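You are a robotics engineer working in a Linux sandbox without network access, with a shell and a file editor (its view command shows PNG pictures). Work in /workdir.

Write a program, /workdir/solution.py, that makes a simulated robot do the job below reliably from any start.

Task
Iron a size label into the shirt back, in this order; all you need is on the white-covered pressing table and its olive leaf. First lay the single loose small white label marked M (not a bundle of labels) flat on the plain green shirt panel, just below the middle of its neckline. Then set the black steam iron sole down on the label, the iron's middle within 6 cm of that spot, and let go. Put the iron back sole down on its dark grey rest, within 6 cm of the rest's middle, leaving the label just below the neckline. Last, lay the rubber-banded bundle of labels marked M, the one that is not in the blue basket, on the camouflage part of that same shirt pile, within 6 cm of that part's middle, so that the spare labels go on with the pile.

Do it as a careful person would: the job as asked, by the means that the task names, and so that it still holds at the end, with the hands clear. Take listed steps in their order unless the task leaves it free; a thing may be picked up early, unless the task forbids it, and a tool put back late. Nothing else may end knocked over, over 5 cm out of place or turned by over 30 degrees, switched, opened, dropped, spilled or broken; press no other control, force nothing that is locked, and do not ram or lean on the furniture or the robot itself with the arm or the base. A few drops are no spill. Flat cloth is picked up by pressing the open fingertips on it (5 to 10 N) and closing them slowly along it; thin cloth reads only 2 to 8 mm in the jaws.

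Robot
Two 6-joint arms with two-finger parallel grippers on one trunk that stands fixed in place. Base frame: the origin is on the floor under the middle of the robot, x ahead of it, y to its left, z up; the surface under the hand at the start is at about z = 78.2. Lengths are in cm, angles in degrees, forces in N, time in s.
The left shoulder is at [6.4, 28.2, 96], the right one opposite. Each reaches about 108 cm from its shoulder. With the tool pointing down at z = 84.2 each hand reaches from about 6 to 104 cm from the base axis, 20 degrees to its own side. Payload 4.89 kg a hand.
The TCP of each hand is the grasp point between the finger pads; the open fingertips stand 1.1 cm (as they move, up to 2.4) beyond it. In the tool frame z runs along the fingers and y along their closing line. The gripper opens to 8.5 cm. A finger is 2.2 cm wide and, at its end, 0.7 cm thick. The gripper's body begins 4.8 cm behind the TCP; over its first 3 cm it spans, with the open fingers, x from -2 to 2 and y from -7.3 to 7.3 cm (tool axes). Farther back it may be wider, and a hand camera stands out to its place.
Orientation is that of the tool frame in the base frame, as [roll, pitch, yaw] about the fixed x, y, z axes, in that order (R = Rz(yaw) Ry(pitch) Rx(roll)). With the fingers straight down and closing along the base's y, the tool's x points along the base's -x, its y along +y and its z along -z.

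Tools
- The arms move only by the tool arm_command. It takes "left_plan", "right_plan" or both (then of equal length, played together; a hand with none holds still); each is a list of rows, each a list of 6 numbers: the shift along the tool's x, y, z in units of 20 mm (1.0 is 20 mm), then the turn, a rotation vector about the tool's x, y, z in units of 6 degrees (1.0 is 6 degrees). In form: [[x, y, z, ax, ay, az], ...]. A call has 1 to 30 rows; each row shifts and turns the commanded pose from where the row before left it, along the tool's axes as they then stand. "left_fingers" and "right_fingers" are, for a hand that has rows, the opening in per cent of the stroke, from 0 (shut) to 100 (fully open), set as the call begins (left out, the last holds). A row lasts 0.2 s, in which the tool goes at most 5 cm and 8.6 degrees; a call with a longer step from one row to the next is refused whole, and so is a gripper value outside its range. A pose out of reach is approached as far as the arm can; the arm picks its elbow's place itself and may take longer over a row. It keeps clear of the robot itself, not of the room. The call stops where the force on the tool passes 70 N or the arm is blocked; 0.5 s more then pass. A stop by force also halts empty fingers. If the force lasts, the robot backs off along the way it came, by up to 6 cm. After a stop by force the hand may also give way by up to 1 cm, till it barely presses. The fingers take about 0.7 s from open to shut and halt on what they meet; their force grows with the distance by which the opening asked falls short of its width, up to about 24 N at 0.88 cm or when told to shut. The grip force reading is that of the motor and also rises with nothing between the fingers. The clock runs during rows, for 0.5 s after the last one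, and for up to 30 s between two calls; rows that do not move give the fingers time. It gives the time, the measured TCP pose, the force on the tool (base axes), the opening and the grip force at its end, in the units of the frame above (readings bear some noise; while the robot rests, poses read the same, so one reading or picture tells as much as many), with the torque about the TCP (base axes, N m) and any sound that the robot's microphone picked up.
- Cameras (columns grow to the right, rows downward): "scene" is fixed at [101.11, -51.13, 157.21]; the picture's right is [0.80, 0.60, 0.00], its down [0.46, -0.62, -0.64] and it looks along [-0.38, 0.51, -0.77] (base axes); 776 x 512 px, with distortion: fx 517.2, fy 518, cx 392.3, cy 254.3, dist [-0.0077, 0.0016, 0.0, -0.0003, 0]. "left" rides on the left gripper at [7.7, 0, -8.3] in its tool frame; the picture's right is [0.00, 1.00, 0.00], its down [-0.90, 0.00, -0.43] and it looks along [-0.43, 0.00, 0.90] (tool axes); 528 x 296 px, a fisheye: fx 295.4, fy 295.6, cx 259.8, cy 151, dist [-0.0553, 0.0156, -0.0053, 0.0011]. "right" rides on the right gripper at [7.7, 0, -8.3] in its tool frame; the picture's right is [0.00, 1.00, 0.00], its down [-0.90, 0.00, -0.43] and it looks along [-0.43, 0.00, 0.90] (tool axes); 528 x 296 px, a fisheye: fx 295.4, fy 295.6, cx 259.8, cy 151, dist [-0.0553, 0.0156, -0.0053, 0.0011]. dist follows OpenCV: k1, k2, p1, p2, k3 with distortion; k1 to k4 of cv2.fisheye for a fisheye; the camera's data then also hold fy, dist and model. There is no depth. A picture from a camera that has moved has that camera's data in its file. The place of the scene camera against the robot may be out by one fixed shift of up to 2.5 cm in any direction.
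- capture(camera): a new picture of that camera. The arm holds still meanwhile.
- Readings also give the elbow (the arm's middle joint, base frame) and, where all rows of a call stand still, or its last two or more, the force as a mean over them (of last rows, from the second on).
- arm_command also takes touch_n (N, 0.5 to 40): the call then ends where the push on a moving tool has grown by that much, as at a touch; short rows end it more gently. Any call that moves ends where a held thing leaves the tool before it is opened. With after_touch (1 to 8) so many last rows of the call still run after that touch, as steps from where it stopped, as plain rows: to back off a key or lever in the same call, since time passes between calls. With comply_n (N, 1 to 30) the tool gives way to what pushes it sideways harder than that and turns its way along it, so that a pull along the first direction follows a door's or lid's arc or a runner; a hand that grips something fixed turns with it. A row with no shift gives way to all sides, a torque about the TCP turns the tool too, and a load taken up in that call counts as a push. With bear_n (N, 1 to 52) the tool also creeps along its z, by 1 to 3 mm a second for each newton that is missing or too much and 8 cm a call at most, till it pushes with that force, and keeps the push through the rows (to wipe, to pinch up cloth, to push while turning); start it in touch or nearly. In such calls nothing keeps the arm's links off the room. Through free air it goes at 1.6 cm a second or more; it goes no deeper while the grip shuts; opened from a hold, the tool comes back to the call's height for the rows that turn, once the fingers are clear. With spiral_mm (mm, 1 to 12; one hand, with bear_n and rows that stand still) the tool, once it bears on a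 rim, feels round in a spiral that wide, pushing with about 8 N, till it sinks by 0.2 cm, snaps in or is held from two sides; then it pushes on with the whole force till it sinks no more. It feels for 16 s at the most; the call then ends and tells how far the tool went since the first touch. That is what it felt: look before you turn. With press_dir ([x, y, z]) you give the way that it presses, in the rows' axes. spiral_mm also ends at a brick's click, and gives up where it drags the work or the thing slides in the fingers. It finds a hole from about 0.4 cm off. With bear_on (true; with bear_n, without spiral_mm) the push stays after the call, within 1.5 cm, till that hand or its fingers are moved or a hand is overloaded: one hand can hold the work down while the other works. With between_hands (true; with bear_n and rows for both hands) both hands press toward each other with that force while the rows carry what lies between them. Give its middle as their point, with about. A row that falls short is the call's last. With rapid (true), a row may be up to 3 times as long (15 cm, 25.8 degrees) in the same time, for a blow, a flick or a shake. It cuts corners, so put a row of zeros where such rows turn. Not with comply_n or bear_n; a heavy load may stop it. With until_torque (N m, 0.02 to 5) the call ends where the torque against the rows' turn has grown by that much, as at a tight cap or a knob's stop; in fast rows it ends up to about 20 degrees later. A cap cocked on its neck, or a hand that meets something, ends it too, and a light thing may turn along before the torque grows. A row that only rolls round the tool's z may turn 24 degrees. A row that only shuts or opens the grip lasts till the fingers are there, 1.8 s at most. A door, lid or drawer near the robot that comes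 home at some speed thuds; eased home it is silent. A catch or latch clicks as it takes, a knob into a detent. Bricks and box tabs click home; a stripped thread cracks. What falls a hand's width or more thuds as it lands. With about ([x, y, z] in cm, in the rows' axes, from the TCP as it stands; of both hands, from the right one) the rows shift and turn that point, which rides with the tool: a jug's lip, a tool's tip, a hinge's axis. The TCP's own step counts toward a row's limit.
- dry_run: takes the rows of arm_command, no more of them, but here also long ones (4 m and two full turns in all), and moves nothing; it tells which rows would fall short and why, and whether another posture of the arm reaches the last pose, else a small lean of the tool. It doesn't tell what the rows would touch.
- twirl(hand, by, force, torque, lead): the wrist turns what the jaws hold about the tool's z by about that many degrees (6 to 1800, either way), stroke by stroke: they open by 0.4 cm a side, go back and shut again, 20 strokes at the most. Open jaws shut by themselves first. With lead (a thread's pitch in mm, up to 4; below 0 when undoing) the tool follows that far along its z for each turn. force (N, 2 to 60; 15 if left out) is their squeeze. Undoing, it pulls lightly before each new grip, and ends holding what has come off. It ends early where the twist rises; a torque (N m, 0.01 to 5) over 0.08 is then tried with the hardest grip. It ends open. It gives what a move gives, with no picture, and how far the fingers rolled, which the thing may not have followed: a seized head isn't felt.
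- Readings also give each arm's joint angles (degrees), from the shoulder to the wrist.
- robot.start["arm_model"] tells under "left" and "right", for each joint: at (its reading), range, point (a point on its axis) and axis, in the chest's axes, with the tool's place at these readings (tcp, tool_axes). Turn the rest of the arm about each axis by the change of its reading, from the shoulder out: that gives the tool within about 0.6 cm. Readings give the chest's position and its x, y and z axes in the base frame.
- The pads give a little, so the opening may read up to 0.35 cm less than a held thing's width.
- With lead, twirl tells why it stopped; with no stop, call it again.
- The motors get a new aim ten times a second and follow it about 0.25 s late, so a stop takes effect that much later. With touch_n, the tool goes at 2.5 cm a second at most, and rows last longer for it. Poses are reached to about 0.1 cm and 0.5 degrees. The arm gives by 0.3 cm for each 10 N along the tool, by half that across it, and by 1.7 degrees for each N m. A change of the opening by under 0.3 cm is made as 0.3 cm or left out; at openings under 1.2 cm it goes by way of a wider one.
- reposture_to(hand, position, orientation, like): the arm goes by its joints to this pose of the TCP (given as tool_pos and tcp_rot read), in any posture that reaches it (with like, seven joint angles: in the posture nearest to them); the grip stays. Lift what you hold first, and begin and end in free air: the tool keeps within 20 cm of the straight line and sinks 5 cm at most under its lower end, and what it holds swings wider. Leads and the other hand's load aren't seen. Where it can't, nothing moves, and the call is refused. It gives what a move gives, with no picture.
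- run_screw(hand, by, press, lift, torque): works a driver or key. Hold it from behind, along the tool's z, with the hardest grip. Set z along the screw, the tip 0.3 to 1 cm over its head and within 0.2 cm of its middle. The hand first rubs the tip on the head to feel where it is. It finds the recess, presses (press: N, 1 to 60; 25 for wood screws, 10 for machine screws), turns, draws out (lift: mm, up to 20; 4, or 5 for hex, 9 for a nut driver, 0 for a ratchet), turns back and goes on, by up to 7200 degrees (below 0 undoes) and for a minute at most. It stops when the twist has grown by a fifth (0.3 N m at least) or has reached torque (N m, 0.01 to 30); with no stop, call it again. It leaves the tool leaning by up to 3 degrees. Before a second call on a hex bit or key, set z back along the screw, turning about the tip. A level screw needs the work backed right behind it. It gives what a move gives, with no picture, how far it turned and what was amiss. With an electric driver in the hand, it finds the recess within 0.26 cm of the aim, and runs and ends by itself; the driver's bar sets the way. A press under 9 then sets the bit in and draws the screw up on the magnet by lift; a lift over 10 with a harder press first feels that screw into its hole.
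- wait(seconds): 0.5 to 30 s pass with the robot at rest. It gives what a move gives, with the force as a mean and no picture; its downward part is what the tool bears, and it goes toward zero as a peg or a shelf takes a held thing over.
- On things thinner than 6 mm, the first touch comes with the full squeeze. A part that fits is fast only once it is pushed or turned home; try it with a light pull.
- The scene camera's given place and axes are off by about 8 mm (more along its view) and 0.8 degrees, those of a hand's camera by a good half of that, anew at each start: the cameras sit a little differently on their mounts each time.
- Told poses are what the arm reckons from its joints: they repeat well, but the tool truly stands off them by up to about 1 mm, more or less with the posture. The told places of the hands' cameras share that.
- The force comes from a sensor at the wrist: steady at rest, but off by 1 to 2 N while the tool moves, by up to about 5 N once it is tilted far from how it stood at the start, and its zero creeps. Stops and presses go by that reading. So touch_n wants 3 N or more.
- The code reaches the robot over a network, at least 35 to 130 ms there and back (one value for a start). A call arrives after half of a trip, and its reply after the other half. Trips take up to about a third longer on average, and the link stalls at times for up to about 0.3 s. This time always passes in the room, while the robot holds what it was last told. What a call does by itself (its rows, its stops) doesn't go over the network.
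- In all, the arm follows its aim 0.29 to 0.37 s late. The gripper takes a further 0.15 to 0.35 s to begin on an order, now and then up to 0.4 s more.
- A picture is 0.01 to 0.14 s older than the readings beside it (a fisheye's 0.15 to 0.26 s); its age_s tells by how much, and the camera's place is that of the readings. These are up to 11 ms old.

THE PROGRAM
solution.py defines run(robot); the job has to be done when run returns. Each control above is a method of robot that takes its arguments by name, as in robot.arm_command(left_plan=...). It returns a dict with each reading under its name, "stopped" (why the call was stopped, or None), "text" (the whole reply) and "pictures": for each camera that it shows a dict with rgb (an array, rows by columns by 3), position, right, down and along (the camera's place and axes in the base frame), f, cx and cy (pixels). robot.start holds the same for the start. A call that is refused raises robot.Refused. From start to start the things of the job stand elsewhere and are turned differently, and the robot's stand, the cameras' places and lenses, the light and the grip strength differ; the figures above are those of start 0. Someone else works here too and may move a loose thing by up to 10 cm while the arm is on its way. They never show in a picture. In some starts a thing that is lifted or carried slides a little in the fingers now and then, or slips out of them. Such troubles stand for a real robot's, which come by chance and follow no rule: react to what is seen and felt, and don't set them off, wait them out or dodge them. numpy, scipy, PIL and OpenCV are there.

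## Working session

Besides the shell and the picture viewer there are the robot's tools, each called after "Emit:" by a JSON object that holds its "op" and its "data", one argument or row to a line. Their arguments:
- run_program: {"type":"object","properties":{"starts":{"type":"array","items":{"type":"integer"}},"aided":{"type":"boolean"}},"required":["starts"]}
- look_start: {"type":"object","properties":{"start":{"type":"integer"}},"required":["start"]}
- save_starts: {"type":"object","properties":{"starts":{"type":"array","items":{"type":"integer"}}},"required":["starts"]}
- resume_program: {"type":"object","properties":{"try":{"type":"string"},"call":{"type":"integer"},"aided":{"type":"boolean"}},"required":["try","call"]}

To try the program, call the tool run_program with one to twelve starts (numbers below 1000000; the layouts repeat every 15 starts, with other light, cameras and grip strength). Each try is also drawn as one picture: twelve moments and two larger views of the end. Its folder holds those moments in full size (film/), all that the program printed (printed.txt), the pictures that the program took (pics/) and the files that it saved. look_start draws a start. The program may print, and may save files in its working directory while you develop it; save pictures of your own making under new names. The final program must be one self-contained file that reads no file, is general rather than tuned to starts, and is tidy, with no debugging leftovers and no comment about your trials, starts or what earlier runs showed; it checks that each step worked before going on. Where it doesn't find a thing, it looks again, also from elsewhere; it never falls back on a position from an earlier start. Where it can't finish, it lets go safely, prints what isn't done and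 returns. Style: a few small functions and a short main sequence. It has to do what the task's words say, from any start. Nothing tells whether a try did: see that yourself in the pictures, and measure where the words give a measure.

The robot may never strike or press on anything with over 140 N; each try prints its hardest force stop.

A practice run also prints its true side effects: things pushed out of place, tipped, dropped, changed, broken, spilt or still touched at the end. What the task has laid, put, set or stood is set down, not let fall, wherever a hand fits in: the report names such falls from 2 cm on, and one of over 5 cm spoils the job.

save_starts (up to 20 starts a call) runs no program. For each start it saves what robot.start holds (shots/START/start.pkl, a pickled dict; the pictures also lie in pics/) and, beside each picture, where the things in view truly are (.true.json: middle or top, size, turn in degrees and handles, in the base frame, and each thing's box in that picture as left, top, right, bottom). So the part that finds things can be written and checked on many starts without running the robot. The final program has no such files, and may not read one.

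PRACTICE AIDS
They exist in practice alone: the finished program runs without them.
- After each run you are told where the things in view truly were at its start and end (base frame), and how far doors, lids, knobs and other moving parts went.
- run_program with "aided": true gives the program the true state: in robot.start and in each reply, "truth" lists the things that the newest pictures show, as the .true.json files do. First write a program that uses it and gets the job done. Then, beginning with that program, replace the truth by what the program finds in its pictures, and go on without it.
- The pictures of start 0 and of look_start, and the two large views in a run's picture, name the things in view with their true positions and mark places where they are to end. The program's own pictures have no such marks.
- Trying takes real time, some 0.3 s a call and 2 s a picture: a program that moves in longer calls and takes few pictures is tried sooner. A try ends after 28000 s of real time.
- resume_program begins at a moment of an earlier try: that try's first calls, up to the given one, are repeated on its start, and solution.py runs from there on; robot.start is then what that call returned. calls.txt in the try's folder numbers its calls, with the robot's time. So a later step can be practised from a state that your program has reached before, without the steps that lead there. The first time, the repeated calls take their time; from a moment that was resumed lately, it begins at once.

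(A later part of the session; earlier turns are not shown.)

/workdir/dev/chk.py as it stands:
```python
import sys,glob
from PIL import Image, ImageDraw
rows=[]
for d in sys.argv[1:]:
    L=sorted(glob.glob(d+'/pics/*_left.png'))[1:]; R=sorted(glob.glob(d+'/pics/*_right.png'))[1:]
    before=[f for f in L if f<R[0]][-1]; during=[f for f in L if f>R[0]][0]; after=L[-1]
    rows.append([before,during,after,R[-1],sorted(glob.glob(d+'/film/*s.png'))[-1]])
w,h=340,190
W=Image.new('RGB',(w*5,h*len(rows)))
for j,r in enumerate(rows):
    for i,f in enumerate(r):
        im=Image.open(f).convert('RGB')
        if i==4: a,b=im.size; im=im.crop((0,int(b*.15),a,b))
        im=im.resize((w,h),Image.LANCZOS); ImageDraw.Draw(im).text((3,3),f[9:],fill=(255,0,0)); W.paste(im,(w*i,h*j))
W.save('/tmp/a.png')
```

View /tmp/a.png

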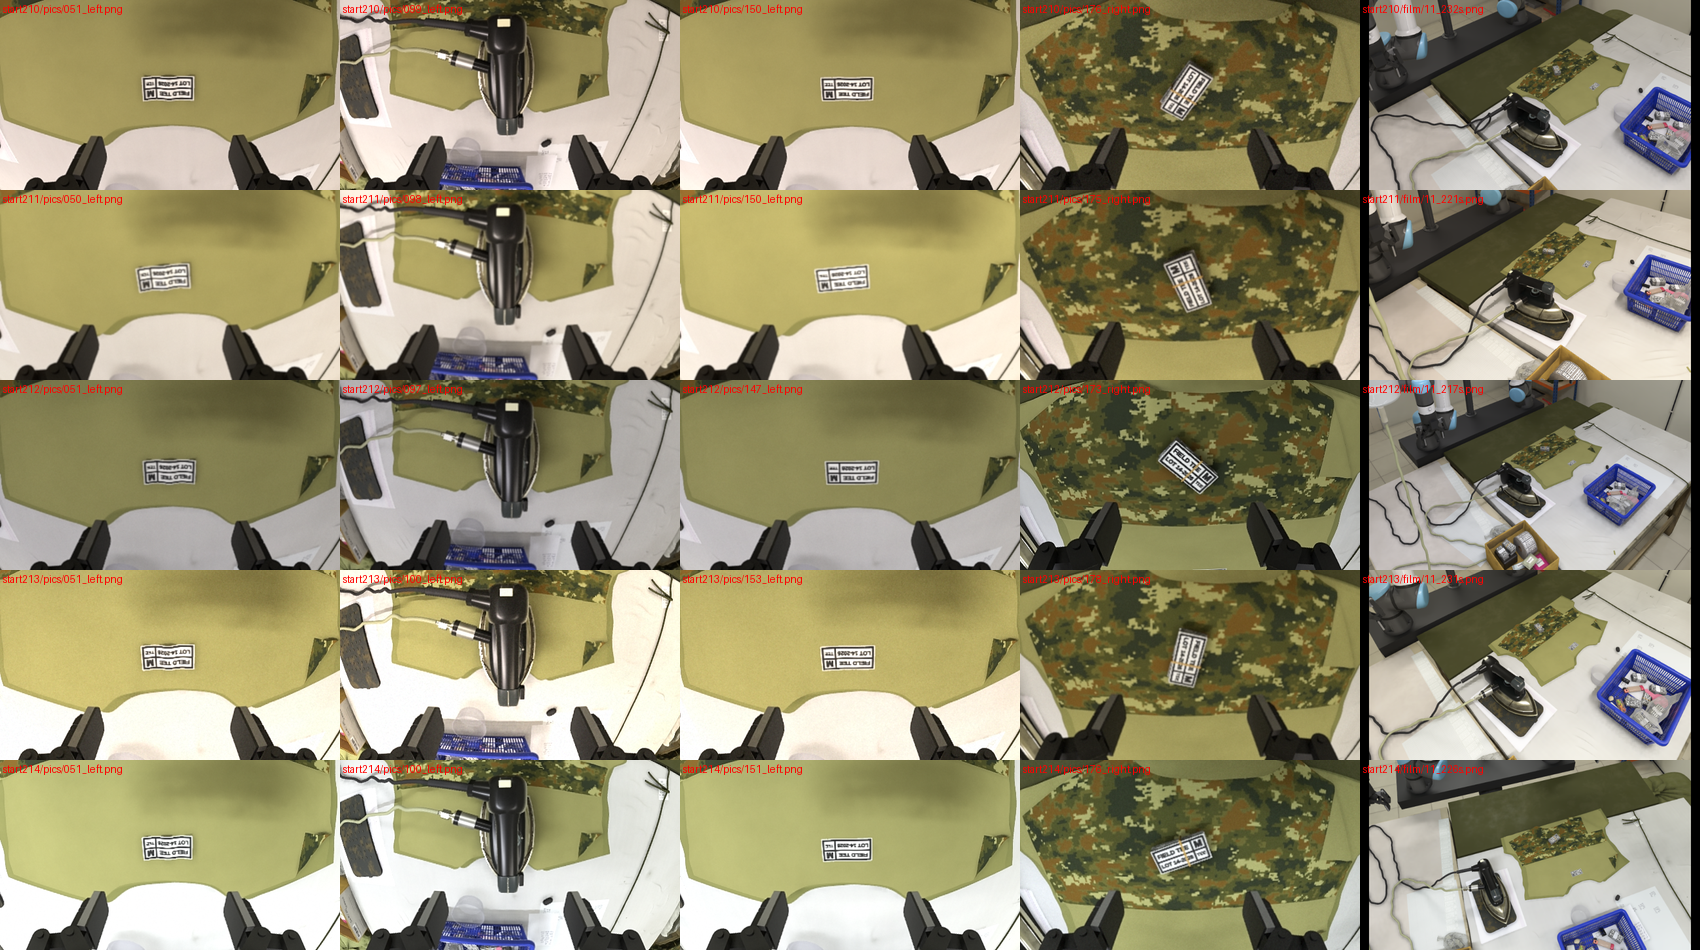

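Emit:
{"op": "run_program", "data": {
  "starts": [215,216,217,218,219,220,221,222,223,224]
}}

```text
start 215: the program ran to its end; ended at 233 s after 141 calls; force stops 0; side effects: none; picture: runs/023_start215/film.png
truly, at the start (base frame, cm): size label middle [38.0, 10.0, 78.0], its own corners [[35.0, 11.2, 78.0], [38.9, 6.9, 78.0], [41.0, 8.8, 78.0], [37.1, 13.1, 78.0]], 100% lying open; panel neck area top [80.0, 21.3, 78.0], turned -90.0 degrees; steam iron middle [81.2, -21.0, 86.3], turned 17.0 degrees; pressing table top [96.0, 35.0, 78.0], turned -90.0 degrees; iron rest middle [81.6, -20.6, 78.6], turned -82.0 degrees; rubber-banded label bundle middle [32.9, -12.2, 78.8], turned 134.0 degrees; shirt back panel middle [59.0, 20.9, 78.3], its own corners [[49.4, 49.8, 78.3], [50.0, -7.5, 78.2], [53.8, -5.6, 78.4], [61.1, 37.0, 78.5]], 57% lying open; shirt back panel middle [67.3, 21.8, 78.2], its own corners [[48.4, 49.3, 78.2], [49.9, -6.2, 78.2], [84.6, -3.8, 78.2], [77.6, 41.3, 78.3]], 100% lying open; shirt back panel middle [67.7, 22.7, 78.0], its own corners [[47.9, 51.2, 78.0], [50.4, -7.3, 78.0], [85.4, -3.6, 78.0], [82.6, 51.3, 78.0]], 100% lying open; shirt back panel middle [67.9, 21.1, 78.1], its own corners [[49.2, 50.6, 78.1], [50.1, -9.2, 78.0], [85.5, -6.1, 78.0], [83.1, 49.2, 78.1]], 100% lying open; iron heat dial middle [78.7, -17.6, 87.1], turned to 180.0 degrees (shut 0.0, open 240.0); steam button middle [83.5, -14.6, 91.8], slid to -0.0 (shut 0.0, open 0.4); uncut label strip middle [56.6, -40.8, 75.0], its own corners [[26.5, -33.5, 75.0], [25.7, -39.3, 75.0], [86.7, -48.1, 75.0], [87.5, -42.3, 75.0]], 100% lying open; loose paper leaf middle [82.6, -20.3, 78.0], its own corners [[67.3, -11.4, 78.1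], [68.8, -31.4, 78.0], [97.9, -29.2, 78.0], [96.4, -9.3, 78.0]], 100% lying open; loose paper leaf middle [82.6, -19.8, 78.0], its own corners [[67.4, -10.1, 78.0], [68.6, -31.1, 78.0], [97.8, -29.5, 78.0], [96.6, -8.5, 78.0]], 100% lying open; loose paper leaf middle [82.6, -20.9, 78.1], its own corners [[67.6, -12.2, 78.1], [68.4, -30.9, 78.0], [97.6, -29.7, 78.1], [96.8, -10.9, 78.1]], 100% lying open
truly, at the end (base frame, cm): size label middle [80.9, 21.8, 78.3], its own corners [[79.5, 24.7, 78.3], [79.5, 19.0, 78.3], [82.3, 19.0, 78.3], [82.3, 24.7, 78.3]], 100% lying open; panel neck area top [80.0, 21.3, 78.0], turned -90.0 degrees; steam iron middle [80.3, -22.5, 86.3], turned 8.0 degrees; pressing table top [96.0, 35.0, 78.0], turned -90.0 degrees; iron rest middle [81.9, -20.8, 78.6], turned -82.0 degrees; rubber-banded label bundle middle [60.3, 18.1, 79.2], turned 134.0 degrees; looped cloth scrap middle [61.0, 63.7, 78.5]; bundle ticket middle [61.6, 66.9, 78.0], its own corners [[58.1, 68.5, 78.0], [59.1, 64.0, 78.0], [65.1, 65.4, 78.0], [64.1, 69.9, 78.0]], 100% lying open; iron cord middle [46.7, -70.8, 77.4]; uncut label strip middle [57.0, -39.4, 75.0], its own corners [[26.4, -34.8, 75.0], [26.0, -40.6, 75.0], [87.6, -44.1, 75.0], [87.9, -38.3, 75.0]], 100% lying open; iron plug middle [48.0, -92.7, 97.0], turned 180.0 degrees; iron mains switch middle [59.0, -92.3, 96.9], turned to 14.0 degrees (shut -14.0, open 14.0)
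truly, parts that move: iron heat dial turns from 0 (shut) to 240 (open) degrees: 180 at the start, 180 to 180 on the way, 180 at the end; steam button slides from 0 (shut) to 4 (open) mm: -0 at the start, -0 to -0 on the way, -0 at the end; binder clip handle turns from 0 (shut) to 36 (open) degrees: -0 at the start, -0 to -0 on the way, -0 at the end; lighter trigger slides from 0 (shut) to 5 (open) mm: -0 at the start, -0 to -0 on the way, -0 at the end; iron mains switch turns from -14 (shut) to 14 (open) degrees: 14 at the start, 14 to 14 on the way, 14 at the end

start 216: the program ran to its end; ended at 213 s after 148 calls; force stops 0; side effects: none; picture: runs/023_start216/film.png
truly, at the start (base frame, cm): size label middle [43.0, 10.0, 78.0], its own corners [[40.0, 11.2, 78.0], [43.9, 6.9, 78.0], [46.0, 8.8, 78.0], [42.1, 13.1, 78.0]], 100% lying open; panel neck area top [85.0, 21.3, 78.0], turned -90.0 degrees; steam iron middle [86.2, -21.0, 86.3], turned 17.0 degrees; pressing table top [101.0, 35.0, 78.0], turned -90.0 degrees; iron rest middle [86.6, -20.6, 78.6], turned -82.0 degrees; rubber-banded label bundle middle [30.3, -23.1, 78.8], turned -178.0 degrees; iron heat dial middle [83.7, -17.6, 87.1], turned to 180.0 degrees (shut 0.0, open 240.0); steam button middle [88.5, -14.6, 91.8], slid to -0.0 (shut 0.0, open 0.4); shirt back panel middle [64.0, 20.9, 78.3], its own corners [[54.4, 49.8, 78.3], [55.0, -7.5, 78.2], [58.8, -5.6, 78.4], [66.1, 37.0, 78.5]], 57% lying open; shirt back panel middle [72.3, 21.8, 78.2], its own corners [[53.4, 49.3, 78.2], [54.9, -6.2, 78.2], [89.6, -3.8, 78.2], [82.6, 41.3, 78.3]], 100% lying open; shirt back panel middle [72.7, 22.7, 78.0], its own corners [[52.9, 51.2, 78.0], [55.4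, -7.3, 78.0], [90.4, -3.6, 78.0], [87.6, 51.3, 78.0]], 100% lying open; shirt back panel middle [72.9, 21.1, 78.1], its own corners [[54.2, 50.6, 78.1], [55.1, -9.2, 78.0], [90.5, -6.1, 78.0], [88.1, 49.2, 78.1]], 100% lying open; uncut label strip middle [61.6, -40.8, 75.0], its own corners [[31.5, -33.5, 75.0], [30.7, -39.3, 75.0], [91.7, -48.1, 75.0], [92.5, -42.3, 75.0]], 100% lying open; loose paper leaf middle [87.6, -21.5, 78.1], its own corners [[72.4, -13.7, 78.1], [73.6, -31.3, 78.1], [102.7, -29.3, 78.1], [101.6, -11.8, 78.2]], 100% lying open; loose paper leaf middle [87.6, -20.9, 78.1], its own corners [[72.6, -12.2, 78.1], [73.4, -30.9, 78.0], [102.6, -29.7, 78.1], [101.8, -10.9, 78.1]], 100% lying open; loose paper leaf middle [87.6, -20.3, 78.0], its own corners [[72.3, -11.4, 78.1], [73.8, -31.4, 78.0], [102.9, -29.2, 78.0], [101.4, -9.3, 78.0]], 100% lying open
truly, at the end (base frame, cm): size label middle [85.1, 22.8, 78.3], its own corners [[83.6, 25.6, 78.3], [83.8, 19.9, 78.3], [86.6, 20.0, 78.3], [86.3, 25.7, 78.3]], 100% lying open; panel neck area top [85.0, 21.3, 78.0], turned -90.0 degrees; steam iron middle [85.6, -22.6, 86.3], turned 9.0 degrees; pressing table top [101.0, 35.0, 78.0], turned -90.0 degrees; iron rest middle [86.6, -20.7, 78.6], turned -82.0 degrees; rubber-banded label bundle middle [65.0, 18.1, 79.2], turned -178.0 degrees; iron cord middle [52.9, -69.9, 77.4]; looped cloth scrap middle [66.0, 63.7, 78.5]; bundle ticket middle [66.6, 66.9, 78.0], its own corners [[63.1, 68.5, 78.0], [64.1, 64.0, 78.0], [70.1, 65.4, 78.0], [69.1, 69.9, 78.0]], 100% lying open; uncut label strip middle [62.2, -38.9, 75.0], its own corners [[31.6, -34.5, 75.0], [31.3, -40.3, 75.0], [92.8, -43.3, 75.0], [93.1, -37.6, 75.0]], 100% lying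 open; iron plug middle [53.0, -92.7, 97.0], turned 180.0 degrees; iron mains switch middle [64.0, -92.3, 96.9], turned to 14.0 degrees (shut -14.0, open 14.0)
truly, parts that move: iron heat dial turns from 0 (shut) to 240 (open) degrees: 180 at the start, 180 to 180 on the way, 180 at the end; steam button slides from 0 (shut) to 4 (open) mm: -0 at the start, -0 to -0 on the way, -0 at the end; binder clip handle turns from 0 (shut) to 36 (open) degrees: -0 at the start, -0 to -0 on the way, -0 at the end; lighter trigger slides from 0 (shut) to 5 (open) mm: -0 at the start, -0 to -0 on the way, -0 at the end; iron mains switch turns from -14 (shut) to 14 (open) degrees: 14 at the start, 14 to 14 on the way, 14 at the end

start 217: the program ran to its end; ended at 215 s after 143 calls; force stops 0; side effects: none; picture: runs/023_start217/film.png
truly, at the start (base frame, cm): size label middle [38.0, 10.0, 78.0], its own corners [[35.0, 11.2, 78.0], [38.9, 6.9, 78.0], [41.0, 8.8, 78.0], [37.1, 13.1, 78.0]], 100% lying open; panel neck area top [80.0, 21.3, 78.0], turned -90.0 degrees; steam iron middle [81.2, -21.0, 86.3], turned 17.0 degrees; pressing table top [96.0, 35.0, 78.0], turned -90.0 degrees; iron rest middle [81.6, -20.6, 78.6], turned -82.0 degrees; rubber-banded label bundle middle [45.1, -15.4, 78.8], turned -177.0 degrees; iron heat dial middle [78.7, -17.6, 87.1], turned to 180.0 degrees (shut 0.0, open 240.0); steam button middle [83.5, -14.6, 91.8], slid to -0.0 (shut 0.0, open 0.4); shirt back panel middle [59.0, 20.9, 78.3], its own corners [[49.4, 49.8, 78.3], [50.0, -7.5, 78.2], [53.8, -5.6, 78.4], [61.1, 37.0, 78.5]], 57% lying open; shirt back panel middle [67.3, 21.8, 78.2], its own corners [[48.4, 49.3, 78.2], [49.9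, -6.2, 78.2], [84.6, -3.8, 78.2], [77.6, 41.3, 78.3]], 100% lying open; shirt back panel middle [67.7, 22.7, 78.0], its own corners [[47.9, 51.2, 78.0], [50.4, -7.3, 78.0], [85.4, -3.6, 78.0], [82.6, 51.3, 78.0]], 100% lying open; shirt back panel middle [67.9, 21.1, 78.1], its own corners [[49.2, 50.6, 78.1], [50.1, -9.2, 78.0], [85.5, -6.1, 78.0], [83.1, 49.2, 78.1]], 100% lying open; loose paper leaf middle [82.6, -19.8, 78.0], its own corners [[67.4, -10.1, 78.0], [68.6, -31.1, 78.0], [97.8, -29.5, 78.0], [96.6, -8.5, 78.0]], 100% lying open; loose paper leaf middle [82.6, -20.3, 78.0], its own corners [[67.3, -11.4, 78.1], [68.8, -31.4, 78.0], [97.9, -29.2, 78.0], [96.4, -9.3, 78.0]], 100% lying open; loose paper leaf middle [82.6, -20.9, 78.1], its own corners [[67.6, -12.2, 78.1], [68.4, -30.9, 78.0], [97.6, -29.7, 78.1], [96.8, -10.9, 78.1]], 100% lying open; loose paper leaf middle [82.6, -21.5, 78.1], its own corners [[67.4, -13.7, 78.1], [68.6, -31.3, 78.1], [97.7, -29.3, 78.1], [96.6, -11.8, 78.2]], 100% lying open
truly, at the end (base frame, cm): size label middle [80.2, 22.5, 78.3], its own corners [[78.8, 25.4, 78.3], [78.7, 19.7, 78.3], [81.5, 19.7, 78.3], [81.6, 25.4, 78.3]], 100% lying open; panel neck area top [80.0, 21.3, 78.0], turned -90.0 degrees; steam iron middle [80.8, -22.0, 86.3], turned 8.0 degrees; pressing table top [96.0, 35.0, 78.0], turned -90.0 degrees; iron rest middle [82.2, -20.8, 78.6], turned -83.0 degrees; rubber-banded label bundle middle [59.5, 18.2, 79.2], turned -178.0 degrees; looped cloth scrap middle [61.0, 63.7, 78.5]; iron cord middle [47.6, -70.3, 77.4]; bundle ticket middle [61.6, 66.9, 78.0], its own corners [[58.1, 68.5, 78.0], [59.1, 64.0, 78.0], [65.1, 65.4, 78.0], [64.1, 69.9, 78.0]], 100% lying open; uncut label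 strip middle [57.2, -38.9, 75.0], its own corners [[26.6, -34.5, 75.0], [26.3, -40.3, 75.0], [87.8, -43.3, 75.0], [88.1, -37.5, 75.0]], 100% lying open; iron plug middle [48.0, -92.7, 97.0], turned 180.0 degrees; iron mains switch middle [59.0, -92.3, 96.9], turned to 14.0 degrees (shut -14.0, open 14.0)
truly, parts that move: iron heat dial turns from 0 (shut) to 240 (open) degrees: 180 at the start, 180 to 180 on the way, 180 at the end; steam button slides from 0 (shut) to 4 (open) mm: -0 at the start, -0 to -0 on the way, -0 at the end; binder clip handle turns from 0 (shut) to 36 (open) degrees: -0 at the start, -0 to -0 on the way, -0 at the end; iron mains switch turns from -14 (shut) to 14 (open) degrees: 14 at the start, 14 to 14 on the way, 14 at the end

start 218: the program ran to its end; ended at 222 s after 144 calls; force stops 0; side effects: none; picture: runs/023_start218/film.png
truly, at the start (base frame, cm): size label middle [43.0, 5.0, 78.0], its own corners [[40.0, 6.2, 78.0], [43.9, 1.9, 78.0], [46.0, 3.8, 78.0], [42.1, 8.1, 78.0]], 100% lying open; panel neck area top [85.0, 16.3, 78.0], turned -90.0 degrees; steam iron middle [86.2, -26.0, 86.3], turned 17.0 degrees; pressing table top [101.0, 30.0, 78.0], turned -90.0 degrees; iron rest middle [86.6, -25.6, 78.6], turned -82.0 degrees; rubber-banded label bundle middle [35.3, -34.1, 78.8], turned 37.0 degrees; iron heat dial middle [83.7, -22.6, 87.1], turned to 180.0 degrees (shut 0.0, open 240.0); steam button middle [88.5, -19.6, 91.8], slid to -0.0 (shut 0.0, open 0.4); shirt back panel middle [64.0, 15.9, 78.3], its own corners [[54.4, 44.8, 78.3], [55.0, -12.5, 78.2], [58.8, -10.6, 78.4], [66.1, 32.0, 78.5]], 57% lying open; shirt back panel middle [72.3, 16.8, 78.2], its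 own corners [[53.4, 44.3, 78.2], [54.9, -11.2, 78.2], [89.6, -8.8, 78.2], [82.6, 36.3, 78.3]], 100% lying open; loose paper leaf middle [87.6, -26.5, 78.1], its own corners [[72.4, -18.7, 78.1], [73.6, -36.3, 78.1], [102.7, -34.3, 78.1], [101.6, -16.8, 78.2]], 100% lying open; shirt back panel middle [72.7, 17.7, 78.0], its own corners [[52.9, 46.2, 78.0], [55.4, -12.3, 78.0], [90.4, -8.6, 78.0], [87.6, 46.3, 78.0]], 100% lying open; loose paper leaf middle [87.6, -25.9, 78.1], its own corners [[72.6, -17.2, 78.1], [73.4, -35.9, 78.0], [102.6, -34.7, 78.1], [101.8, -15.9, 78.1]], 100% lying open; loose paper leaf middle [87.6, -25.3, 78.0], its own corners [[72.3, -16.4, 78.1], [73.8, -36.4, 78.0], [102.9, -34.2, 78.0], [101.4, -14.3, 78.0]], 100% lying open; loose paper leaf middle [87.6, -24.8, 78.0], its own corners [[72.4, -15.1, 78.0], [73.6, -36.1, 78.0], [102.8, -34.5, 78.0], [101.6, -13.5, 78.0]], 100% lying open; shirt back panel middle [72.9, 16.1, 78.1], its own corners [[54.2, 45.6, 78.1], [55.1, -14.2, 78.0], [90.5, -11.1, 78.0], [88.1, 44.2, 78.1]], 100% lying open
truly, at the end (base frame, cm): size label middle [85.2, 17.6, 78.3], its own corners [[83.7, 20.4, 78.3], [83.8, 14.7, 78.3], [86.6, 14.7, 78.3], [86.5, 20.5, 78.3]], 100% lying open; panel neck area top [85.0, 16.3, 78.0], turned -90.0 degrees; steam iron middle [85.3, -27.6, 86.3], turned 8.0 degrees; pressing table top [101.0, 30.0, 78.0], turned -90.0 degrees; iron rest middle [86.6, -25.7, 78.6], turned -82.0 degrees; rubber-banded label bundle middle [64.7, 13.5, 79.2], turned 38.0 degrees; looped cloth scrap middle [66.0, 58.7, 78.5]; bundle ticket middle [66.6, 61.9, 78.0], its own corners [[63.1, 63.5, 78.0], [64.1, 59.0, 78.0], [70.1, 60.4, 78.0], [69.1, 64.9, 78.0]], 100% lying open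; uncut label strip middle [62.1, -44.1, 75.0], its own corners [[31.5, -39.5, 75.0], [31.2, -45.3, 75.0], [92.7, -48.6, 75.0], [93.0, -42.8, 75.0]], 100% lying open; iron cord middle [51.9, -75.9, 77.4]
truly, parts that move: iron heat dial turns from 0 (shut) to 240 (open) degrees: 180 at the start, 180 to 180 on the way, 180 at the end; steam button slides from 0 (shut) to 4 (open) mm: -0 at the start, -0 to -0 on the way, -0 at the end; binder clip handle turns from 0 (shut) to 36 (open) degrees: -0 at the start, -0 to -0 on the way, -0 at the end; lighter trigger slides from 0 (shut) to 5 (open) mm: -0 at the start, -0 to -0 on the way, -0 at the end

start 219: the program ran to its end; ended at 231 s after 148 calls; force stops 0; side effects: none; picture: runs/023_start219/film.png
truly, at the start (base frame, cm): size label middle [38.0, 15.0, 78.0], its own corners [[35.0, 16.2, 78.0], [38.9, 11.9, 78.0], [41.0, 13.8, 78.0], [37.1, 18.1, 78.0]], 100% lying open; panel neck area top [80.0, 26.3, 78.0], turned -90.0 degrees; steam iron middle [81.2, -16.0, 86.3], turned 17.0 degrees; pressing table top [96.0, 40.0, 78.0], turned -90.0 degrees; iron rest middle [81.6, -15.6, 78.6], turned -82.0 degrees; rubber-banded label bundle middle [38.0, -24.5, 78.8], turned 40.0 degrees; shirt back panel middle [59.0, 25.9, 78.3], its own corners [[49.4, 54.8, 78.3], [50.0, -2.5, 78.2], [53.8, -0.6, 78.4], [61.1, 42.0, 78.5]], 57% lying open; shirt back panel middle [67.3, 26.8, 78.2], its own corners [[48.4, 54.3, 78.2], [49.9, -1.2, 78.2], [84.6, 1.2, 78.2], [77.6, 46.3, 78.3]], 100% lying open; shirt back panel middle [67.7, 27.7, 78.0], its own corners [[47.9, 56.2, 78.0], [50.4, -2.3, 78.0], [85.4, 1.4, 78.0], [82.6, 56.3, 78.0]], 100% lying open; shirt back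 panel middle [67.9, 26.1, 78.1], its own corners [[49.2, 55.6, 78.1], [50.1, -4.2, 78.0], [85.5, -1.1, 78.0], [83.1, 54.2, 78.1]], 100% lying open; iron heat dial middle [78.7, -12.6, 87.1], turned to 180.0 degrees (shut 0.0, open 240.0); steam button middle [83.5, -9.6, 91.8], slid to -0.0 (shut 0.0, open 0.4); uncut label strip middle [56.6, -35.8, 75.0], its own corners [[26.5, -28.5, 75.0], [25.7, -34.3, 75.0], [86.7, -43.1, 75.0], [87.5, -37.3, 75.0]], 100% lying open; loose paper leaf middle [82.6, -16.5, 78.1], its own corners [[67.4, -8.7, 78.1], [68.6, -26.3, 78.1], [97.7, -24.3, 78.1], [96.6, -6.8, 78.2]], 100% lying open; loose paper leaf middle [82.6, -15.9, 78.1], its own corners [[67.6, -7.2, 78.1], [68.4, -25.9, 78.0], [97.6, -24.7, 78.1], [96.8, -5.9, 78.1]], 100% lying open; loose paper leaf middle [82.6, -15.3, 78.0], its own corners [[67.3, -6.4, 78.1], [68.8, -26.4, 78.0], [97.9, -24.2, 78.0], [96.4, -4.3, 78.0]], 100% lying open
truly, at the end (base frame, cm): size label middle [80.2, 26.4, 78.3], its own corners [[78.4, 29.1, 78.3], [79.1, 23.4, 78.3], [81.9, 23.7, 78.3], [81.2, 29.5, 78.3]], 100% lying open; panel neck area top [80.0, 26.3, 78.0], turned -90.0 degrees; steam iron middle [81.0, -16.7, 86.3], turned 8.0 degrees; pressing table top [96.0, 40.0, 78.0], turned -90.0 degrees; iron rest middle [82.0, -15.9, 78.6], turned -82.0 degrees; rubber-banded label bundle middle [59.6, 23.2, 79.2], turned 40.0 degrees; iron cord middle [45.0, -67.3, 77.4]; iron plug middle [48.0, -87.7, 97.0], turned 180.0 degrees; looped cloth scrap middle [61.0, 68.7, 78.5]; iron mains switch middle [59.0, -87.3, 96.9], turned to 14.0 degrees (shut -14.0, open 14.0); bundle ticket middle [61.6, 71.9, 78.0], its own corners [[58.1, 73.5, 78.0], [59.1, 69.0, 78.0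], [65.1, 70.4, 78.0], [64.1, 74.9, 78.0]], 100% lying open; uncut label strip middle [56.9, -33.4, 75.0], its own corners [[26.2, -29.9, 75.0], [26.1, -35.7, 75.0], [87.7, -36.8, 75.0], [87.8, -31.0, 75.0]], 100% lying open; shirt back panel middle [59.0, 25.9, 78.3], its own corners [[49.4, 54.8, 78.3], [50.0, -2.5, 78.2], [53.8, -0.6, 78.4], [61.1, 42.0, 78.5]], 57% lying open
truly, parts that move: iron heat dial turns from 0 (shut) to 240 (open) degrees: 180 at the start, 180 to 180 on the way, 180 at the end; steam button slides from 0 (shut) to 4 (open) mm: -0 at the start, -0 to -0 on the way, -0 at the end; binder clip handle turns from 0 (shut) to 36 (open) degrees: -0 at the start, -0 to -0 on the way, -0 at the end; lighter trigger slides from 0 (shut) to 5 (open) mm: -0 at the start, -0 to -0 on the way, -0 at the end; iron mains switch turns from -14 (shut) to 14 (open) degrees: 14 at the start, 14 to 14 on the way, 14 at the end

start 220: the program ran to its end; ended at 214 s after 141 calls; force stops 0; side effects: none; picture: runs/023_start220/film.png
truly, at the start (base frame, cm): size label middle [38.0, 10.0, 78.0], its own corners [[35.0, 11.2, 78.0], [38.9, 6.9, 78.0], [41.0, 8.8, 78.0], [37.1, 13.1, 78.0]], 100% lying open; panel neck area top [80.0, 21.3, 78.0], turned -90.0 degrees; steam iron middle [81.2, -21.0, 86.3], turned 17.0 degrees; pressing table top [96.0, 35.0, 78.0], turned -90.0 degrees; iron rest middle [81.6, -20.6, 78.6], turned -82.0 degrees; rubber-banded label bundle middle [25.8, -1.6, 78.8], turned -105.0 degrees; iron heat dial middle [78.7, -17.6, 87.1], turned to 180.0 degrees (shut 0.0, open 240.0); steam button middle [83.5, -14.6, 91.8], slid to -0.0 (shut 0.0, open 0.4); shirt back panel middle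 [67.7, 22.7, 78.0], its own corners [[47.9, 51.2, 78.0], [50.4, -7.3, 78.0], [85.4, -3.6, 78.0], [82.6, 51.3, 78.0]], 100% lying open; shirt back panel middle [67.3, 21.8, 78.2], its own corners [[48.4, 49.3, 78.2], [49.9, -6.2, 78.2], [84.6, -3.8, 78.2], [77.6, 41.3, 78.3]], 100% lying open; shirt back panel middle [67.9, 21.1, 78.1], its own corners [[49.2, 50.6, 78.1], [50.1, -9.2, 78.0], [85.5, -6.1, 78.0], [83.1, 49.2, 78.1]], 100% lying open; shirt back panel middle [59.0, 20.9, 78.3], its own corners [[49.4, 49.8, 78.3], [50.0, -7.5, 78.2], [53.8, -5.6, 78.4], [61.1, 37.0, 78.5]], 57% lying open; loose paper leaf middle [82.6, -19.8, 78.0], its own corners [[67.4, -10.1, 78.0], [68.6, -31.1, 78.0], [97.8, -29.5, 78.0], [96.6, -8.5, 78.0]], 100% lying open; loose paper leaf middle [82.6, -20.3, 78.0], its own corners [[67.3, -11.4, 78.1], [68.8, -31.4, 78.0], [97.9, -29.2, 78.0], [96.4, -9.3, 78.0]], 100% lying open; loose paper leaf middle [82.6, -20.9, 78.1], its own corners [[67.6, -12.2, 78.1], [68.4, -30.9, 78.0], [97.6, -29.7, 78.1], [96.8, -10.9, 78.1]], 100% lying open; loose paper leaf middle [82.6, -21.5, 78.1], its own corners [[67.4, -13.7, 78.1], [68.6, -31.3, 78.1], [97.7, -29.3, 78.1], [96.6, -11.8, 78.2]], 100% lying open
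truly, at the end (base frame, cm): size label middle [80.7, 22.5, 78.3], its own corners [[79.2, 25.3, 78.4], [79.4, 19.6, 78.3], [82.2, 19.7, 78.3], [82.0, 25.4, 78.4]], 100% lying open; panel neck area top [80.0, 21.3, 78.0], turned -90.0 degrees; steam iron middle [80.1, -22.1, 86.3], turned 8.0 degrees; pressing table top [96.0, 35.0, 78.0], turned -90.0 degrees; iron rest middle [81.7, -20.8, 78.6], turned -82.0 degrees; rubber-banded label bundle middle [60.1, 18.2, 79.2], turned -107.0 degrees; looped cloth scrap middle [61.0, 63.7, 78.5]; bundle ticket middle [61.6, 66.9, 78.0], its own corners [[58.1, 68.5, 78.0], [59.1, 64.0, 78.0], [65.1, 65.4, 78.0], [64.1, 69.9, 78.0]], 100% lying open; iron cord middle [45.9, -71.3, 77.4]; uncut label strip middle [57.3, -38.9, 75.0], its own corners [[26.6, -34.6, 75.0], [26.4, -40.4, 75.0], [87.9, -43.1, 75.0], [88.2, -37.3, 75.0]], 100% lying open; iron plug middle [48.0, -92.7, 97.0], turned 180.0 degrees; iron mains switch middle [59.0, -92.3, 96.9], turned to 14.0 degrees (shut -14.0, open 14.0)
truly, parts that move: iron heat dial turns from 0 (shut) to 240 (open) degrees: 180 at the start, 180 to 180 on the way, 180 at the end; steam button slides from 0 (shut) to 4 (open) mm: -0 at the start, -0 to -0 on the way, -0 at the end; binder clip handle turns from 0 (shut) to 36 (open) degrees: -0 at the start, -0 to -0 on the way, -0 at the end; iron mains switch turns from -14 (shut) to 14 (open) degrees: 14 at the start, 14 to 14 on the way, 14 at the end

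start 221: the program ran to its end; ended at 232 s after 141 calls; force stops 0; side effects: none; picture: runs/023_start221/film.png
truly, at the start (base frame, cm): size label middle [38.0, 10.0, 78.0], its own corners [[35.0, 11.2, 78.0], [38.9, 6.9, 78.0], [41.0, 8.8, 78.0], [37.1, 13.1, 78.0]], 100% lying open; panel neck area top [80.0, 21.3, 78.0], turned -90.0 degrees; steam iron middle [81.2, -21.0, 86.3], turned 17.0 degrees; pressing table top [96.0, 35.0, 78.0], turned -90.0 degrees; iron rest middle [81.6, -20.6, 78.6], turned -82.0 degrees; rubber-banded label bundle middle [27.1, -22.0, 78.8], turned 118.0 degrees; shirt back panel middle [67.3, 21.8, 78.2], its own corners [[48.4, 49.3, 78.2], [49.9, -6.1, 78.2], [84.6, -3.8, 78.2], [77.6, 41.3, 78.3]], 100% lying open; shirt back panel middle [59.0, 20.9, 78.3], its own corners [[49.4, 49.8, 78.3], [50.0, -7.4, 78.2], [53.8, -5.6, 78.4], [61.1, 37.0, 78.5]], 57% lying open; shirt back panel middle [67.6, 22.7, 78.0], its own corners [[47.9, 51.2, 78.0], [50.4, -7.3, 78.0], [85.4, -3.6, 78.0], [82.6, 51.3, 78.0]], 100% lying open; shirt back panel middle [67.9, 21.1, 78.1], its own corners [[49.2, 50.6, 78.1], [50.1, -9.2, 78.0], [85.5, -6.1, 78.0], [83.1, 49.2, 78.1]], 100% lying open; iron heat dial middle [78.7, -17.5, 87.1], turned to 180.0 degrees (shut 0.0, open 240.0); steam button middle [83.5, -14.6, 91.8], slid to -0.0 (shut 0.0, open 0.4); uncut label strip middle [56.6, -40.8, 75.0], its own corners [[26.5, -33.5, 75.0], [25.7, -39.3, 75.0], [86.7, -48.1, 75.0], [87.5, -42.3, 75.0]], 100% lying open; loose paper leaf middle [82.6, -21.5, 78.1], its own corners [[67.4, -13.7, 78.1], [68.6, -31.3, 78.1], [97.8, -29.3, 78.1], [96.6, -11.7, 78.2]], 100% lying open; loose paper leaf middle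 [82.6, -20.9, 78.1], its own corners [[67.6, -12.1, 78.1], [68.4, -30.9, 78.0], [97.6, -29.7, 78.1], [96.8, -10.9, 78.1]], 100% lying open; loose paper leaf middle [82.6, -20.3, 78.0], its own corners [[67.3, -11.4, 78.1], [68.8, -31.3, 78.0], [97.9, -29.2, 78.0], [96.4, -9.3, 78.0]], 100% lying open
truly, at the end (base frame, cm): size label middle [80.2, 21.9, 78.3], its own corners [[78.8, 24.8, 78.3], [78.7, 19.1, 78.3], [81.5, 19.0, 78.3], [81.6, 24.8, 78.3]], 100% lying open; panel neck area top [80.0, 21.3, 78.0], turned -90.0 degrees; steam iron middle [80.9, -21.9, 86.3], turned 11.0 degrees; pressing table top [96.0, 35.0, 78.0], turned -90.0 degrees; iron rest middle [82.4, -20.7, 78.6], turned -82.0 degrees; rubber-banded label bundle middle [59.4, 17.8, 79.2], turned 118.0 degrees; iron cord middle [47.0, -65.2, 78.4]; looped cloth scrap middle [61.0, 63.7, 78.5]; bundle ticket middle [61.6, 67.0, 78.0], its own corners [[58.0, 68.5, 78.0], [59.1, 64.0, 78.0], [65.1, 65.4, 78.0], [64.1, 69.9, 78.0]], 100% lying open; uncut label strip middle [57.0, -39.2, 75.0], its own corners [[26.4, -34.3, 75.0], [26.1, -40.1, 75.0], [87.5, -44.0, 75.0], [87.9, -38.2, 75.0]], 100% lying open; iron plug middle [48.0, -92.7, 97.0], turned -180.0 degrees; iron mains switch middle [59.0, -92.3, 96.9], turned to 14.0 degrees (shut -14.0, open 14.0)
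truly, parts that move: iron heat dial turns from 0 (shut) to 240 (open) degrees: 180 at the start, 180 to 180 on the way, 180 at the end; steam button slides from 0 (shut) to 4 (open) mm: -0 at the start, -0 to -0 on the way, -0 at the end; binder clip handle turns from 0 (shut) to 36 (open) degrees: -0 at the start, -0 to -0 on the way, -0 at the end; lighter trigger slides from 0 (shut) to 5 (open) mm: -0 at the start, -0 to -0 on the way, -0 at the end; split ring turns from -85 (shut) to 85 (open) degrees: -20.4 at the start, -20.4 to -20.4 on the way, -20.4 at the end; iron mains switch turns from -14 (shut) to 14 (open) degrees: 14 at the start, 14 to 14 on the way, 14 at the end

start 222: the program ran to its end; ended at 217 s after 141 calls; force stops 0; side effects: none; picture: runs/023_start222/film.png
truly, at the start (base frame, cm): size label middle [38.0, 10.0, 78.0], its own corners [[35.0, 11.2, 78.0], [38.9, 6.9, 78.0], [41.0, 8.8, 78.0], [37.1, 13.1, 78.0]], 100% lying open; panel neck area top [80.0, 21.3, 78.0], turned -90.0 degrees; steam iron middle [81.2, -21.0, 86.3], turned 17.0 degrees; pressing table top [96.0, 35.0, 78.0], turned -90.0 degrees; iron rest middle [81.6, -20.6, 78.6], turned -82.0 degrees; rubber-banded label bundle middle [26.8, 4.7, 78.8], turned 166.0 degrees; shirt back panel middle [59.0, 20.9, 78.3], its own corners [[49.4, 49.8, 78.3], [50.0, -7.5, 78.2], [53.8, -5.6, 78.4], [61.1, 37.0, 78.5]], 57% lying open; shirt back panel middle [67.3, 21.8, 78.2], its own corners [[48.4, 49.3, 78.2], [49.9, -6.2, 78.2], [84.6, -3.8, 78.2], [77.6, 41.3, 78.3]], 100% lying open; shirt back panel middle [67.7, 22.7, 78.0], its own corners [[47.9, 51.2, 78.0], [50.4, -7.3, 78.0], [85.4, -3.6, 78.0], [82.6, 51.3, 78.0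]], 100% lying open; shirt back panel middle [67.9, 21.1, 78.1], its own corners [[49.2, 50.6, 78.1], [50.1, -9.2, 78.0], [85.5, -6.1, 78.0], [83.1, 49.2, 78.1]], 100% lying open; iron heat dial middle [78.7, -17.6, 87.1], turned to 180.0 degrees (shut 0.0, open 240.0); steam button middle [83.5, -14.6, 91.8], slid to -0.0 (shut 0.0, open 0.4); uncut label strip middle [56.6, -40.8, 75.0], its own corners [[26.5, -33.5, 75.0], [25.7, -39.3, 75.0], [86.7, -48.1, 75.0], [87.5, -42.3, 75.0]], 100% lying open; loose paper leaf middle [82.6, -19.8, 78.0], its own corners [[67.4, -10.1, 78.0], [68.6, -31.1, 78.0], [97.8, -29.5, 78.0], [96.6, -8.5, 78.0]], 100% lying open; loose paper leaf middle [82.6, -20.3, 78.0], its own corners [[67.3, -11.4, 78.1], [68.8, -31.4, 78.0], [97.9, -29.2, 78.0], [96.4, -9.3, 78.0]], 100% lying open; loose paper leaf middle [82.6, -20.9, 78.1], its own corners [[67.6, -12.2, 78.1], [68.4, -30.9, 78.0], [97.6, -29.7, 78.1], [96.8, -10.9, 78.1]], 100% lying open
truly, at the end (base frame, cm): size label middle [80.2, 22.9, 78.3], its own corners [[78.7, 25.7, 78.3], [78.9, 20.0, 78.3], [81.7, 20.1, 78.3], [81.5, 25.8, 78.3]], 100% lying open; panel neck area top [80.0, 21.3, 78.0], turned -90.0 degrees; steam iron middle [80.6, -21.9, 86.3], turned 9.0 degrees; pressing table top [96.0, 35.0, 78.0], turned -90.0 degrees; iron rest middle [82.1, -20.8, 78.6], turned -83.0 degrees; rubber-banded label bundle middle [59.7, 18.4, 79.2], turned 166.0 degrees; looped cloth scrap middle [61.0, 63.7, 78.5]; bundle ticket middle [61.6, 66.9, 78.0], its own corners [[58.1, 68.5, 78.0], [59.1, 64.0, 78.0], [65.1, 65.4, 78.0], [64.1, 69.9, 78.0]], 100% lying open; iron cord middle [45.1, -72.2, 77.4]; uncut label strip middle [57.3, -38.7, 75.0], its own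 corners [[26.6, -34.6, 75.0], [26.4, -40.4, 75.0], [87.9, -42.9, 75.0], [88.1, -37.1, 75.0]], 100% lying open; iron plug middle [48.0, -92.7, 97.0], turned 180.0 degrees; iron mains switch middle [59.0, -92.3, 96.9], turned to 14.0 degrees (shut -14.0, open 14.0)
truly, parts that move: iron heat dial turns from 0 (shut) to 240 (open) degrees: 180 at the start, 180 to 180 on the way, 180 at the end; steam button slides from 0 (shut) to 4 (open) mm: -0 at the start, -0 to -0 on the way, -0 at the end; binder clip handle turns from 0 (shut) to 36 (open) degrees: -0 at the start, -0 to -0 on the way, -0 at the end; iron mains switch turns from -14 (shut) to 14 (open) degrees: 14 at the start, 14 to 14 on the way, 14 at the end

start 223: the program ran to its end; ended at 233 s after 141 calls; force stops 0; side effects: none; picture: runs/023_start223/film.png
truly, at the start (base frame, cm): size label middle [38.0, 10.0, 78.0], its own corners [[35.0, 11.2, 78.0], [38.9, 6.9, 78.0], [41.0, 8.8, 78.0], [37.1, 13.1, 78.0]], 100% lying open; panel neck area top [80.0, 21.3, 78.0], turned -90.0 degrees; steam iron middle [81.2, -21.0, 86.3], turned 17.0 degrees; pressing table top [96.0, 35.0, 78.0], turned -90.0 degrees; iron rest middle [81.6, -20.6, 78.6], turned -82.0 degrees; rubber-banded label bundle middle [41.6, 3.3, 78.8], turned -121.0 degrees; shirt back panel middle [59.0, 20.9, 78.3], its own corners [[49.4, 49.8, 78.3], [50.0, -7.5, 78.2], [53.8, -5.6, 78.4], [61.1, 37.0, 78.5]], 57% lying open; iron heat dial middle [78.7, -17.6, 87.1], turned to 180.0 degrees (shut 0.0, open 240.0); steam button middle [83.5, -14.6, 91.8], slid to -0.0 (shut 0.0, open 0.4); shirt back panel middle [67.3, 21.8, 78.2], its own corners [[48.4, 49.3, 78.2], [49.9, -6.2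, 78.2], [84.6, -3.8, 78.2], [77.6, 41.3, 78.3]], 100% lying open; shirt back panel middle [67.7, 22.7, 78.0], its own corners [[47.9, 51.2, 78.0], [50.4, -7.3, 78.0], [85.4, -3.6, 78.0], [82.6, 51.3, 78.0]], 100% lying open; shirt back panel middle [67.9, 21.1, 78.1], its own corners [[49.2, 50.6, 78.1], [50.1, -9.2, 78.0], [85.5, -6.1, 78.0], [83.1, 49.2, 78.1]], 100% lying open; loose paper leaf middle [82.6, -19.8, 78.0], its own corners [[67.4, -10.1, 78.0], [68.6, -31.1, 78.0], [97.8, -29.5, 78.0], [96.6, -8.5, 78.0]], 100% lying open; loose paper leaf middle [82.6, -20.3, 78.0], its own corners [[67.3, -11.4, 78.1], [68.8, -31.4, 78.0], [97.9, -29.2, 78.0], [96.4, -9.3, 78.0]], 100% lying open; loose paper leaf middle [82.6, -20.9, 78.1], its own corners [[67.6, -12.2, 78.1], [68.4, -30.9, 78.0], [97.6, -29.7, 78.1], [96.8, -10.9, 78.1]], 100% lying open; loose paper leaf middle [82.6, -21.5, 78.1], its own corners [[67.4, -13.7, 78.1], [68.6, -31.3, 78.1], [97.7, -29.3, 78.1], [96.6, -11.8, 78.2]], 100% lying open
truly, at the end (base frame, cm): size label middle [80.6, 22.1, 78.3], its own corners [[79.2, 24.9, 78.3], [79.2, 19.2, 78.3], [82.0, 19.3, 78.3], [82.0, 25.0, 78.3]], 100% lying open; panel neck area top [80.0, 21.3, 78.0], turned -90.0 degrees; steam iron middle [80.8, -22.3, 86.3], turned 11.0 degrees; pressing table top [96.0, 35.0, 78.0], turned -90.0 degrees; iron rest middle [81.8, -20.7, 78.6], turned -82.0 degrees; rubber-banded label bundle middle [60.0, 18.6, 79.2], turned -122.0 degrees; iron cord middle [46.7, -65.2, 78.4]; looped cloth scrap middle [61.0, 63.7, 78.5]; bundle ticket middle [61.6, 66.9, 78.0], its own corners [[58.1, 68.5, 78.0], [59.1, 64.0, 78.0], [65.1, 65.4, 78.0], [64.1, 69.9, 78.0]], 100% lying open; uncut label strip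 middle [57.2, -38.9, 75.0], its own corners [[26.6, -34.5, 75.0], [26.3, -40.3, 75.0], [87.8, -43.2, 75.0], [88.1, -37.4, 75.0]], 100% lying open; iron plug middle [48.0, -92.7, 97.0], turned 180.0 degrees; iron mains switch middle [59.0, -92.3, 96.9], turned to 14.0 degrees (shut -14.0, open 14.0)
truly, parts that move: iron heat dial turns from 0 (shut) to 240 (open) degrees: 180 at the start, 180 to 180 on the way, 180 at the end; steam button slides from 0 (shut) to 4 (open) mm: -0 at the start, -0 to -0 on the way, -0 at the end; binder clip handle turns from 0 (shut) to 36 (open) degrees: -0 at the start, -0 to -0 on the way, -0 at the end; lighter trigger slides from 0 (shut) to 5 (open) mm: -0 at the start, -0 to -0 on the way, -0 at the end; split ring turns from -85 (shut) to 85 (open) degrees: -20.4 at the start, -20.4 to -20.4 on the way, -20.4 at the end; iron mains switch turns from -14 (shut) to 14 (open) degrees: 14 at the start, 14 to 14 on the way, 14 at the end

start 224: the program ran to its end; ended at 224 s after 150 calls; force stops 0; side effects: none; picture: runs/023_start224/film.png
truly, at the start (base frame, cm): size label middle [38.0, 5.0, 78.0], its own corners [[35.0, 6.2, 78.0], [38.9, 1.9, 78.0], [41.0, 3.8, 78.0], [37.1, 8.1, 78.0]], 100% lying open; panel neck area top [80.0, 16.3, 78.0], turned -90.0 degrees; steam iron middle [81.2, -26.0, 86.3], turned 17.0 degrees; pressing table top [96.0, 30.0, 78.0], turned -90.0 degrees; iron rest middle [81.6, -25.6, 78.6], turned -82.0 degrees; rubber-banded label bundle middle [32.0, -14.1, 78.8], turned 163.0 degrees; iron heat dial middle [78.7, -22.6, 87.1], turned to 180.0 degrees (shut 0.0, open 240.0); shirt back panel middle [59.0, 15.9, 78.3], its own corners [[49.4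, 44.8, 78.3], [50.0, -12.5, 78.2], [53.8, -10.6, 78.4], [61.1, 32.0, 78.5]], 57% lying open; steam button middle [83.5, -19.6, 91.8], slid to -0.0 (shut 0.0, open 0.4); shirt back panel middle [67.3, 16.8, 78.2], its own corners [[48.4, 44.3, 78.2], [49.9, -11.2, 78.2], [84.6, -8.8, 78.2], [77.6, 36.3, 78.3]], 100% lying open; shirt back panel middle [67.7, 17.7, 78.0], its own corners [[47.9, 46.2, 78.0], [50.4, -12.3, 78.0], [85.4, -8.6, 78.0], [82.6, 46.3, 78.0]], 100% lying open; shirt back panel middle [67.9, 16.1, 78.1], its own corners [[49.2, 45.6, 78.1], [50.1, -14.2, 78.0], [85.5, -11.1, 78.0], [83.1, 44.2, 78.1]], 100% lying open; uncut label strip middle [56.6, -45.8, 75.0], its own corners [[26.5, -38.5, 75.0], [25.7, -44.3, 75.0], [86.7, -53.1, 75.0], [87.5, -47.3, 75.0]], 100% lying open; loose paper leaf middle [82.6, -24.8, 78.0], its own corners [[67.4, -15.1, 78.0], [68.6, -36.1, 78.0], [97.8, -34.5, 78.0], [96.6, -13.5, 78.0]], 100% lying open; loose paper leaf middle [82.6, -25.3, 78.0], its own corners [[67.3, -16.4, 78.1], [68.8, -36.4, 78.0], [97.9, -34.2, 78.0], [96.4, -14.3, 78.0]], 100% lying open; loose paper leaf middle [82.6, -25.9, 78.1], its own corners [[67.6, -17.2, 78.1], [68.4, -35.9, 78.0], [97.6, -34.7, 78.1], [96.8, -15.9, 78.1]], 100% lying open
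truly, at the end (base frame, cm): size label middle [80.2, 17.7, 78.3], its own corners [[78.7, 20.5, 78.3], [79.0, 14.7, 78.3], [81.8, 14.8, 78.3], [81.5, 20.6, 78.3]], 100% lying open; panel neck area top [80.0, 16.3, 78.0], turned -90.0 degrees; steam iron middle [80.9, -27.1, 86.3], turned 8.0 degrees; pressing table top [96.0, 30.0, 78.0], turned -90.0 degrees; iron rest middle [82.5, -25.7, 78.6], turned -85.0 degrees; rubber-banded label bundle middle [59.5, 13.7, 79.2], turned 163.0 degrees; looped cloth scrap middle [61.0, 58.7, 78.5]; bundle ticket middle [61.6, 61.9, 78.0], its own corners [[58.1, 63.5, 78.0], [59.1, 59.0, 78.0], [65.1, 60.4, 78.0], [64.1, 64.9, 78.0]], 100% lying open; uncut label strip middle [56.1, -45.7, 75.0], its own corners [[25.7, -39.6, 75.0], [25.1, -45.4, 75.0], [86.4, -51.8, 75.0], [87.0, -46.1, 75.0]], 100% lying open; iron cord middle [46.7, -76.1, 77.4]
truly, parts that move: iron heat dial turns from 0 (shut) to 240 (open) degrees: 180 at the start, 180 to 180 on the way, 180 at the end; steam button slides from 0 (shut) to 4 (open) mm: -0 at the start, -0 to -0 on the way, -0 at the end; binder clip handle turns from 0 (shut) to 36 (open) degrees: -0 at the start, -0 to -0 on the way, -0 at the end; lighter trigger slides from 0 (shut) to 5 (open) mm: -0 at the start, -0 to -0 on the way, -0 at the end
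```

```bash
cd /workdir; cat runs/023_*/printed.txt; for d in runs/023_*; do echo $d $(ls $d/pics/*.png | wc -l); done; python3 dev/chk.py runs/023_*; python3 -c "
from PIL import Image
i=Image.open('/tmp/a.png'); i.crop((0,0,1700,950)).save('/tmp/a1.png'); i.crop((0,950,1700,1900)).save('/tmp/a2.png')"
```

```text
runs/023_start215 18
runs/023_start216 19
runs/023_start217 18
runs/023_start218 19
runs/023_start219 19
runs/023_start220 18
runs/023_start221 18
runs/023_start222 18
runs/023_start223 18
runs/023_start224 19
```

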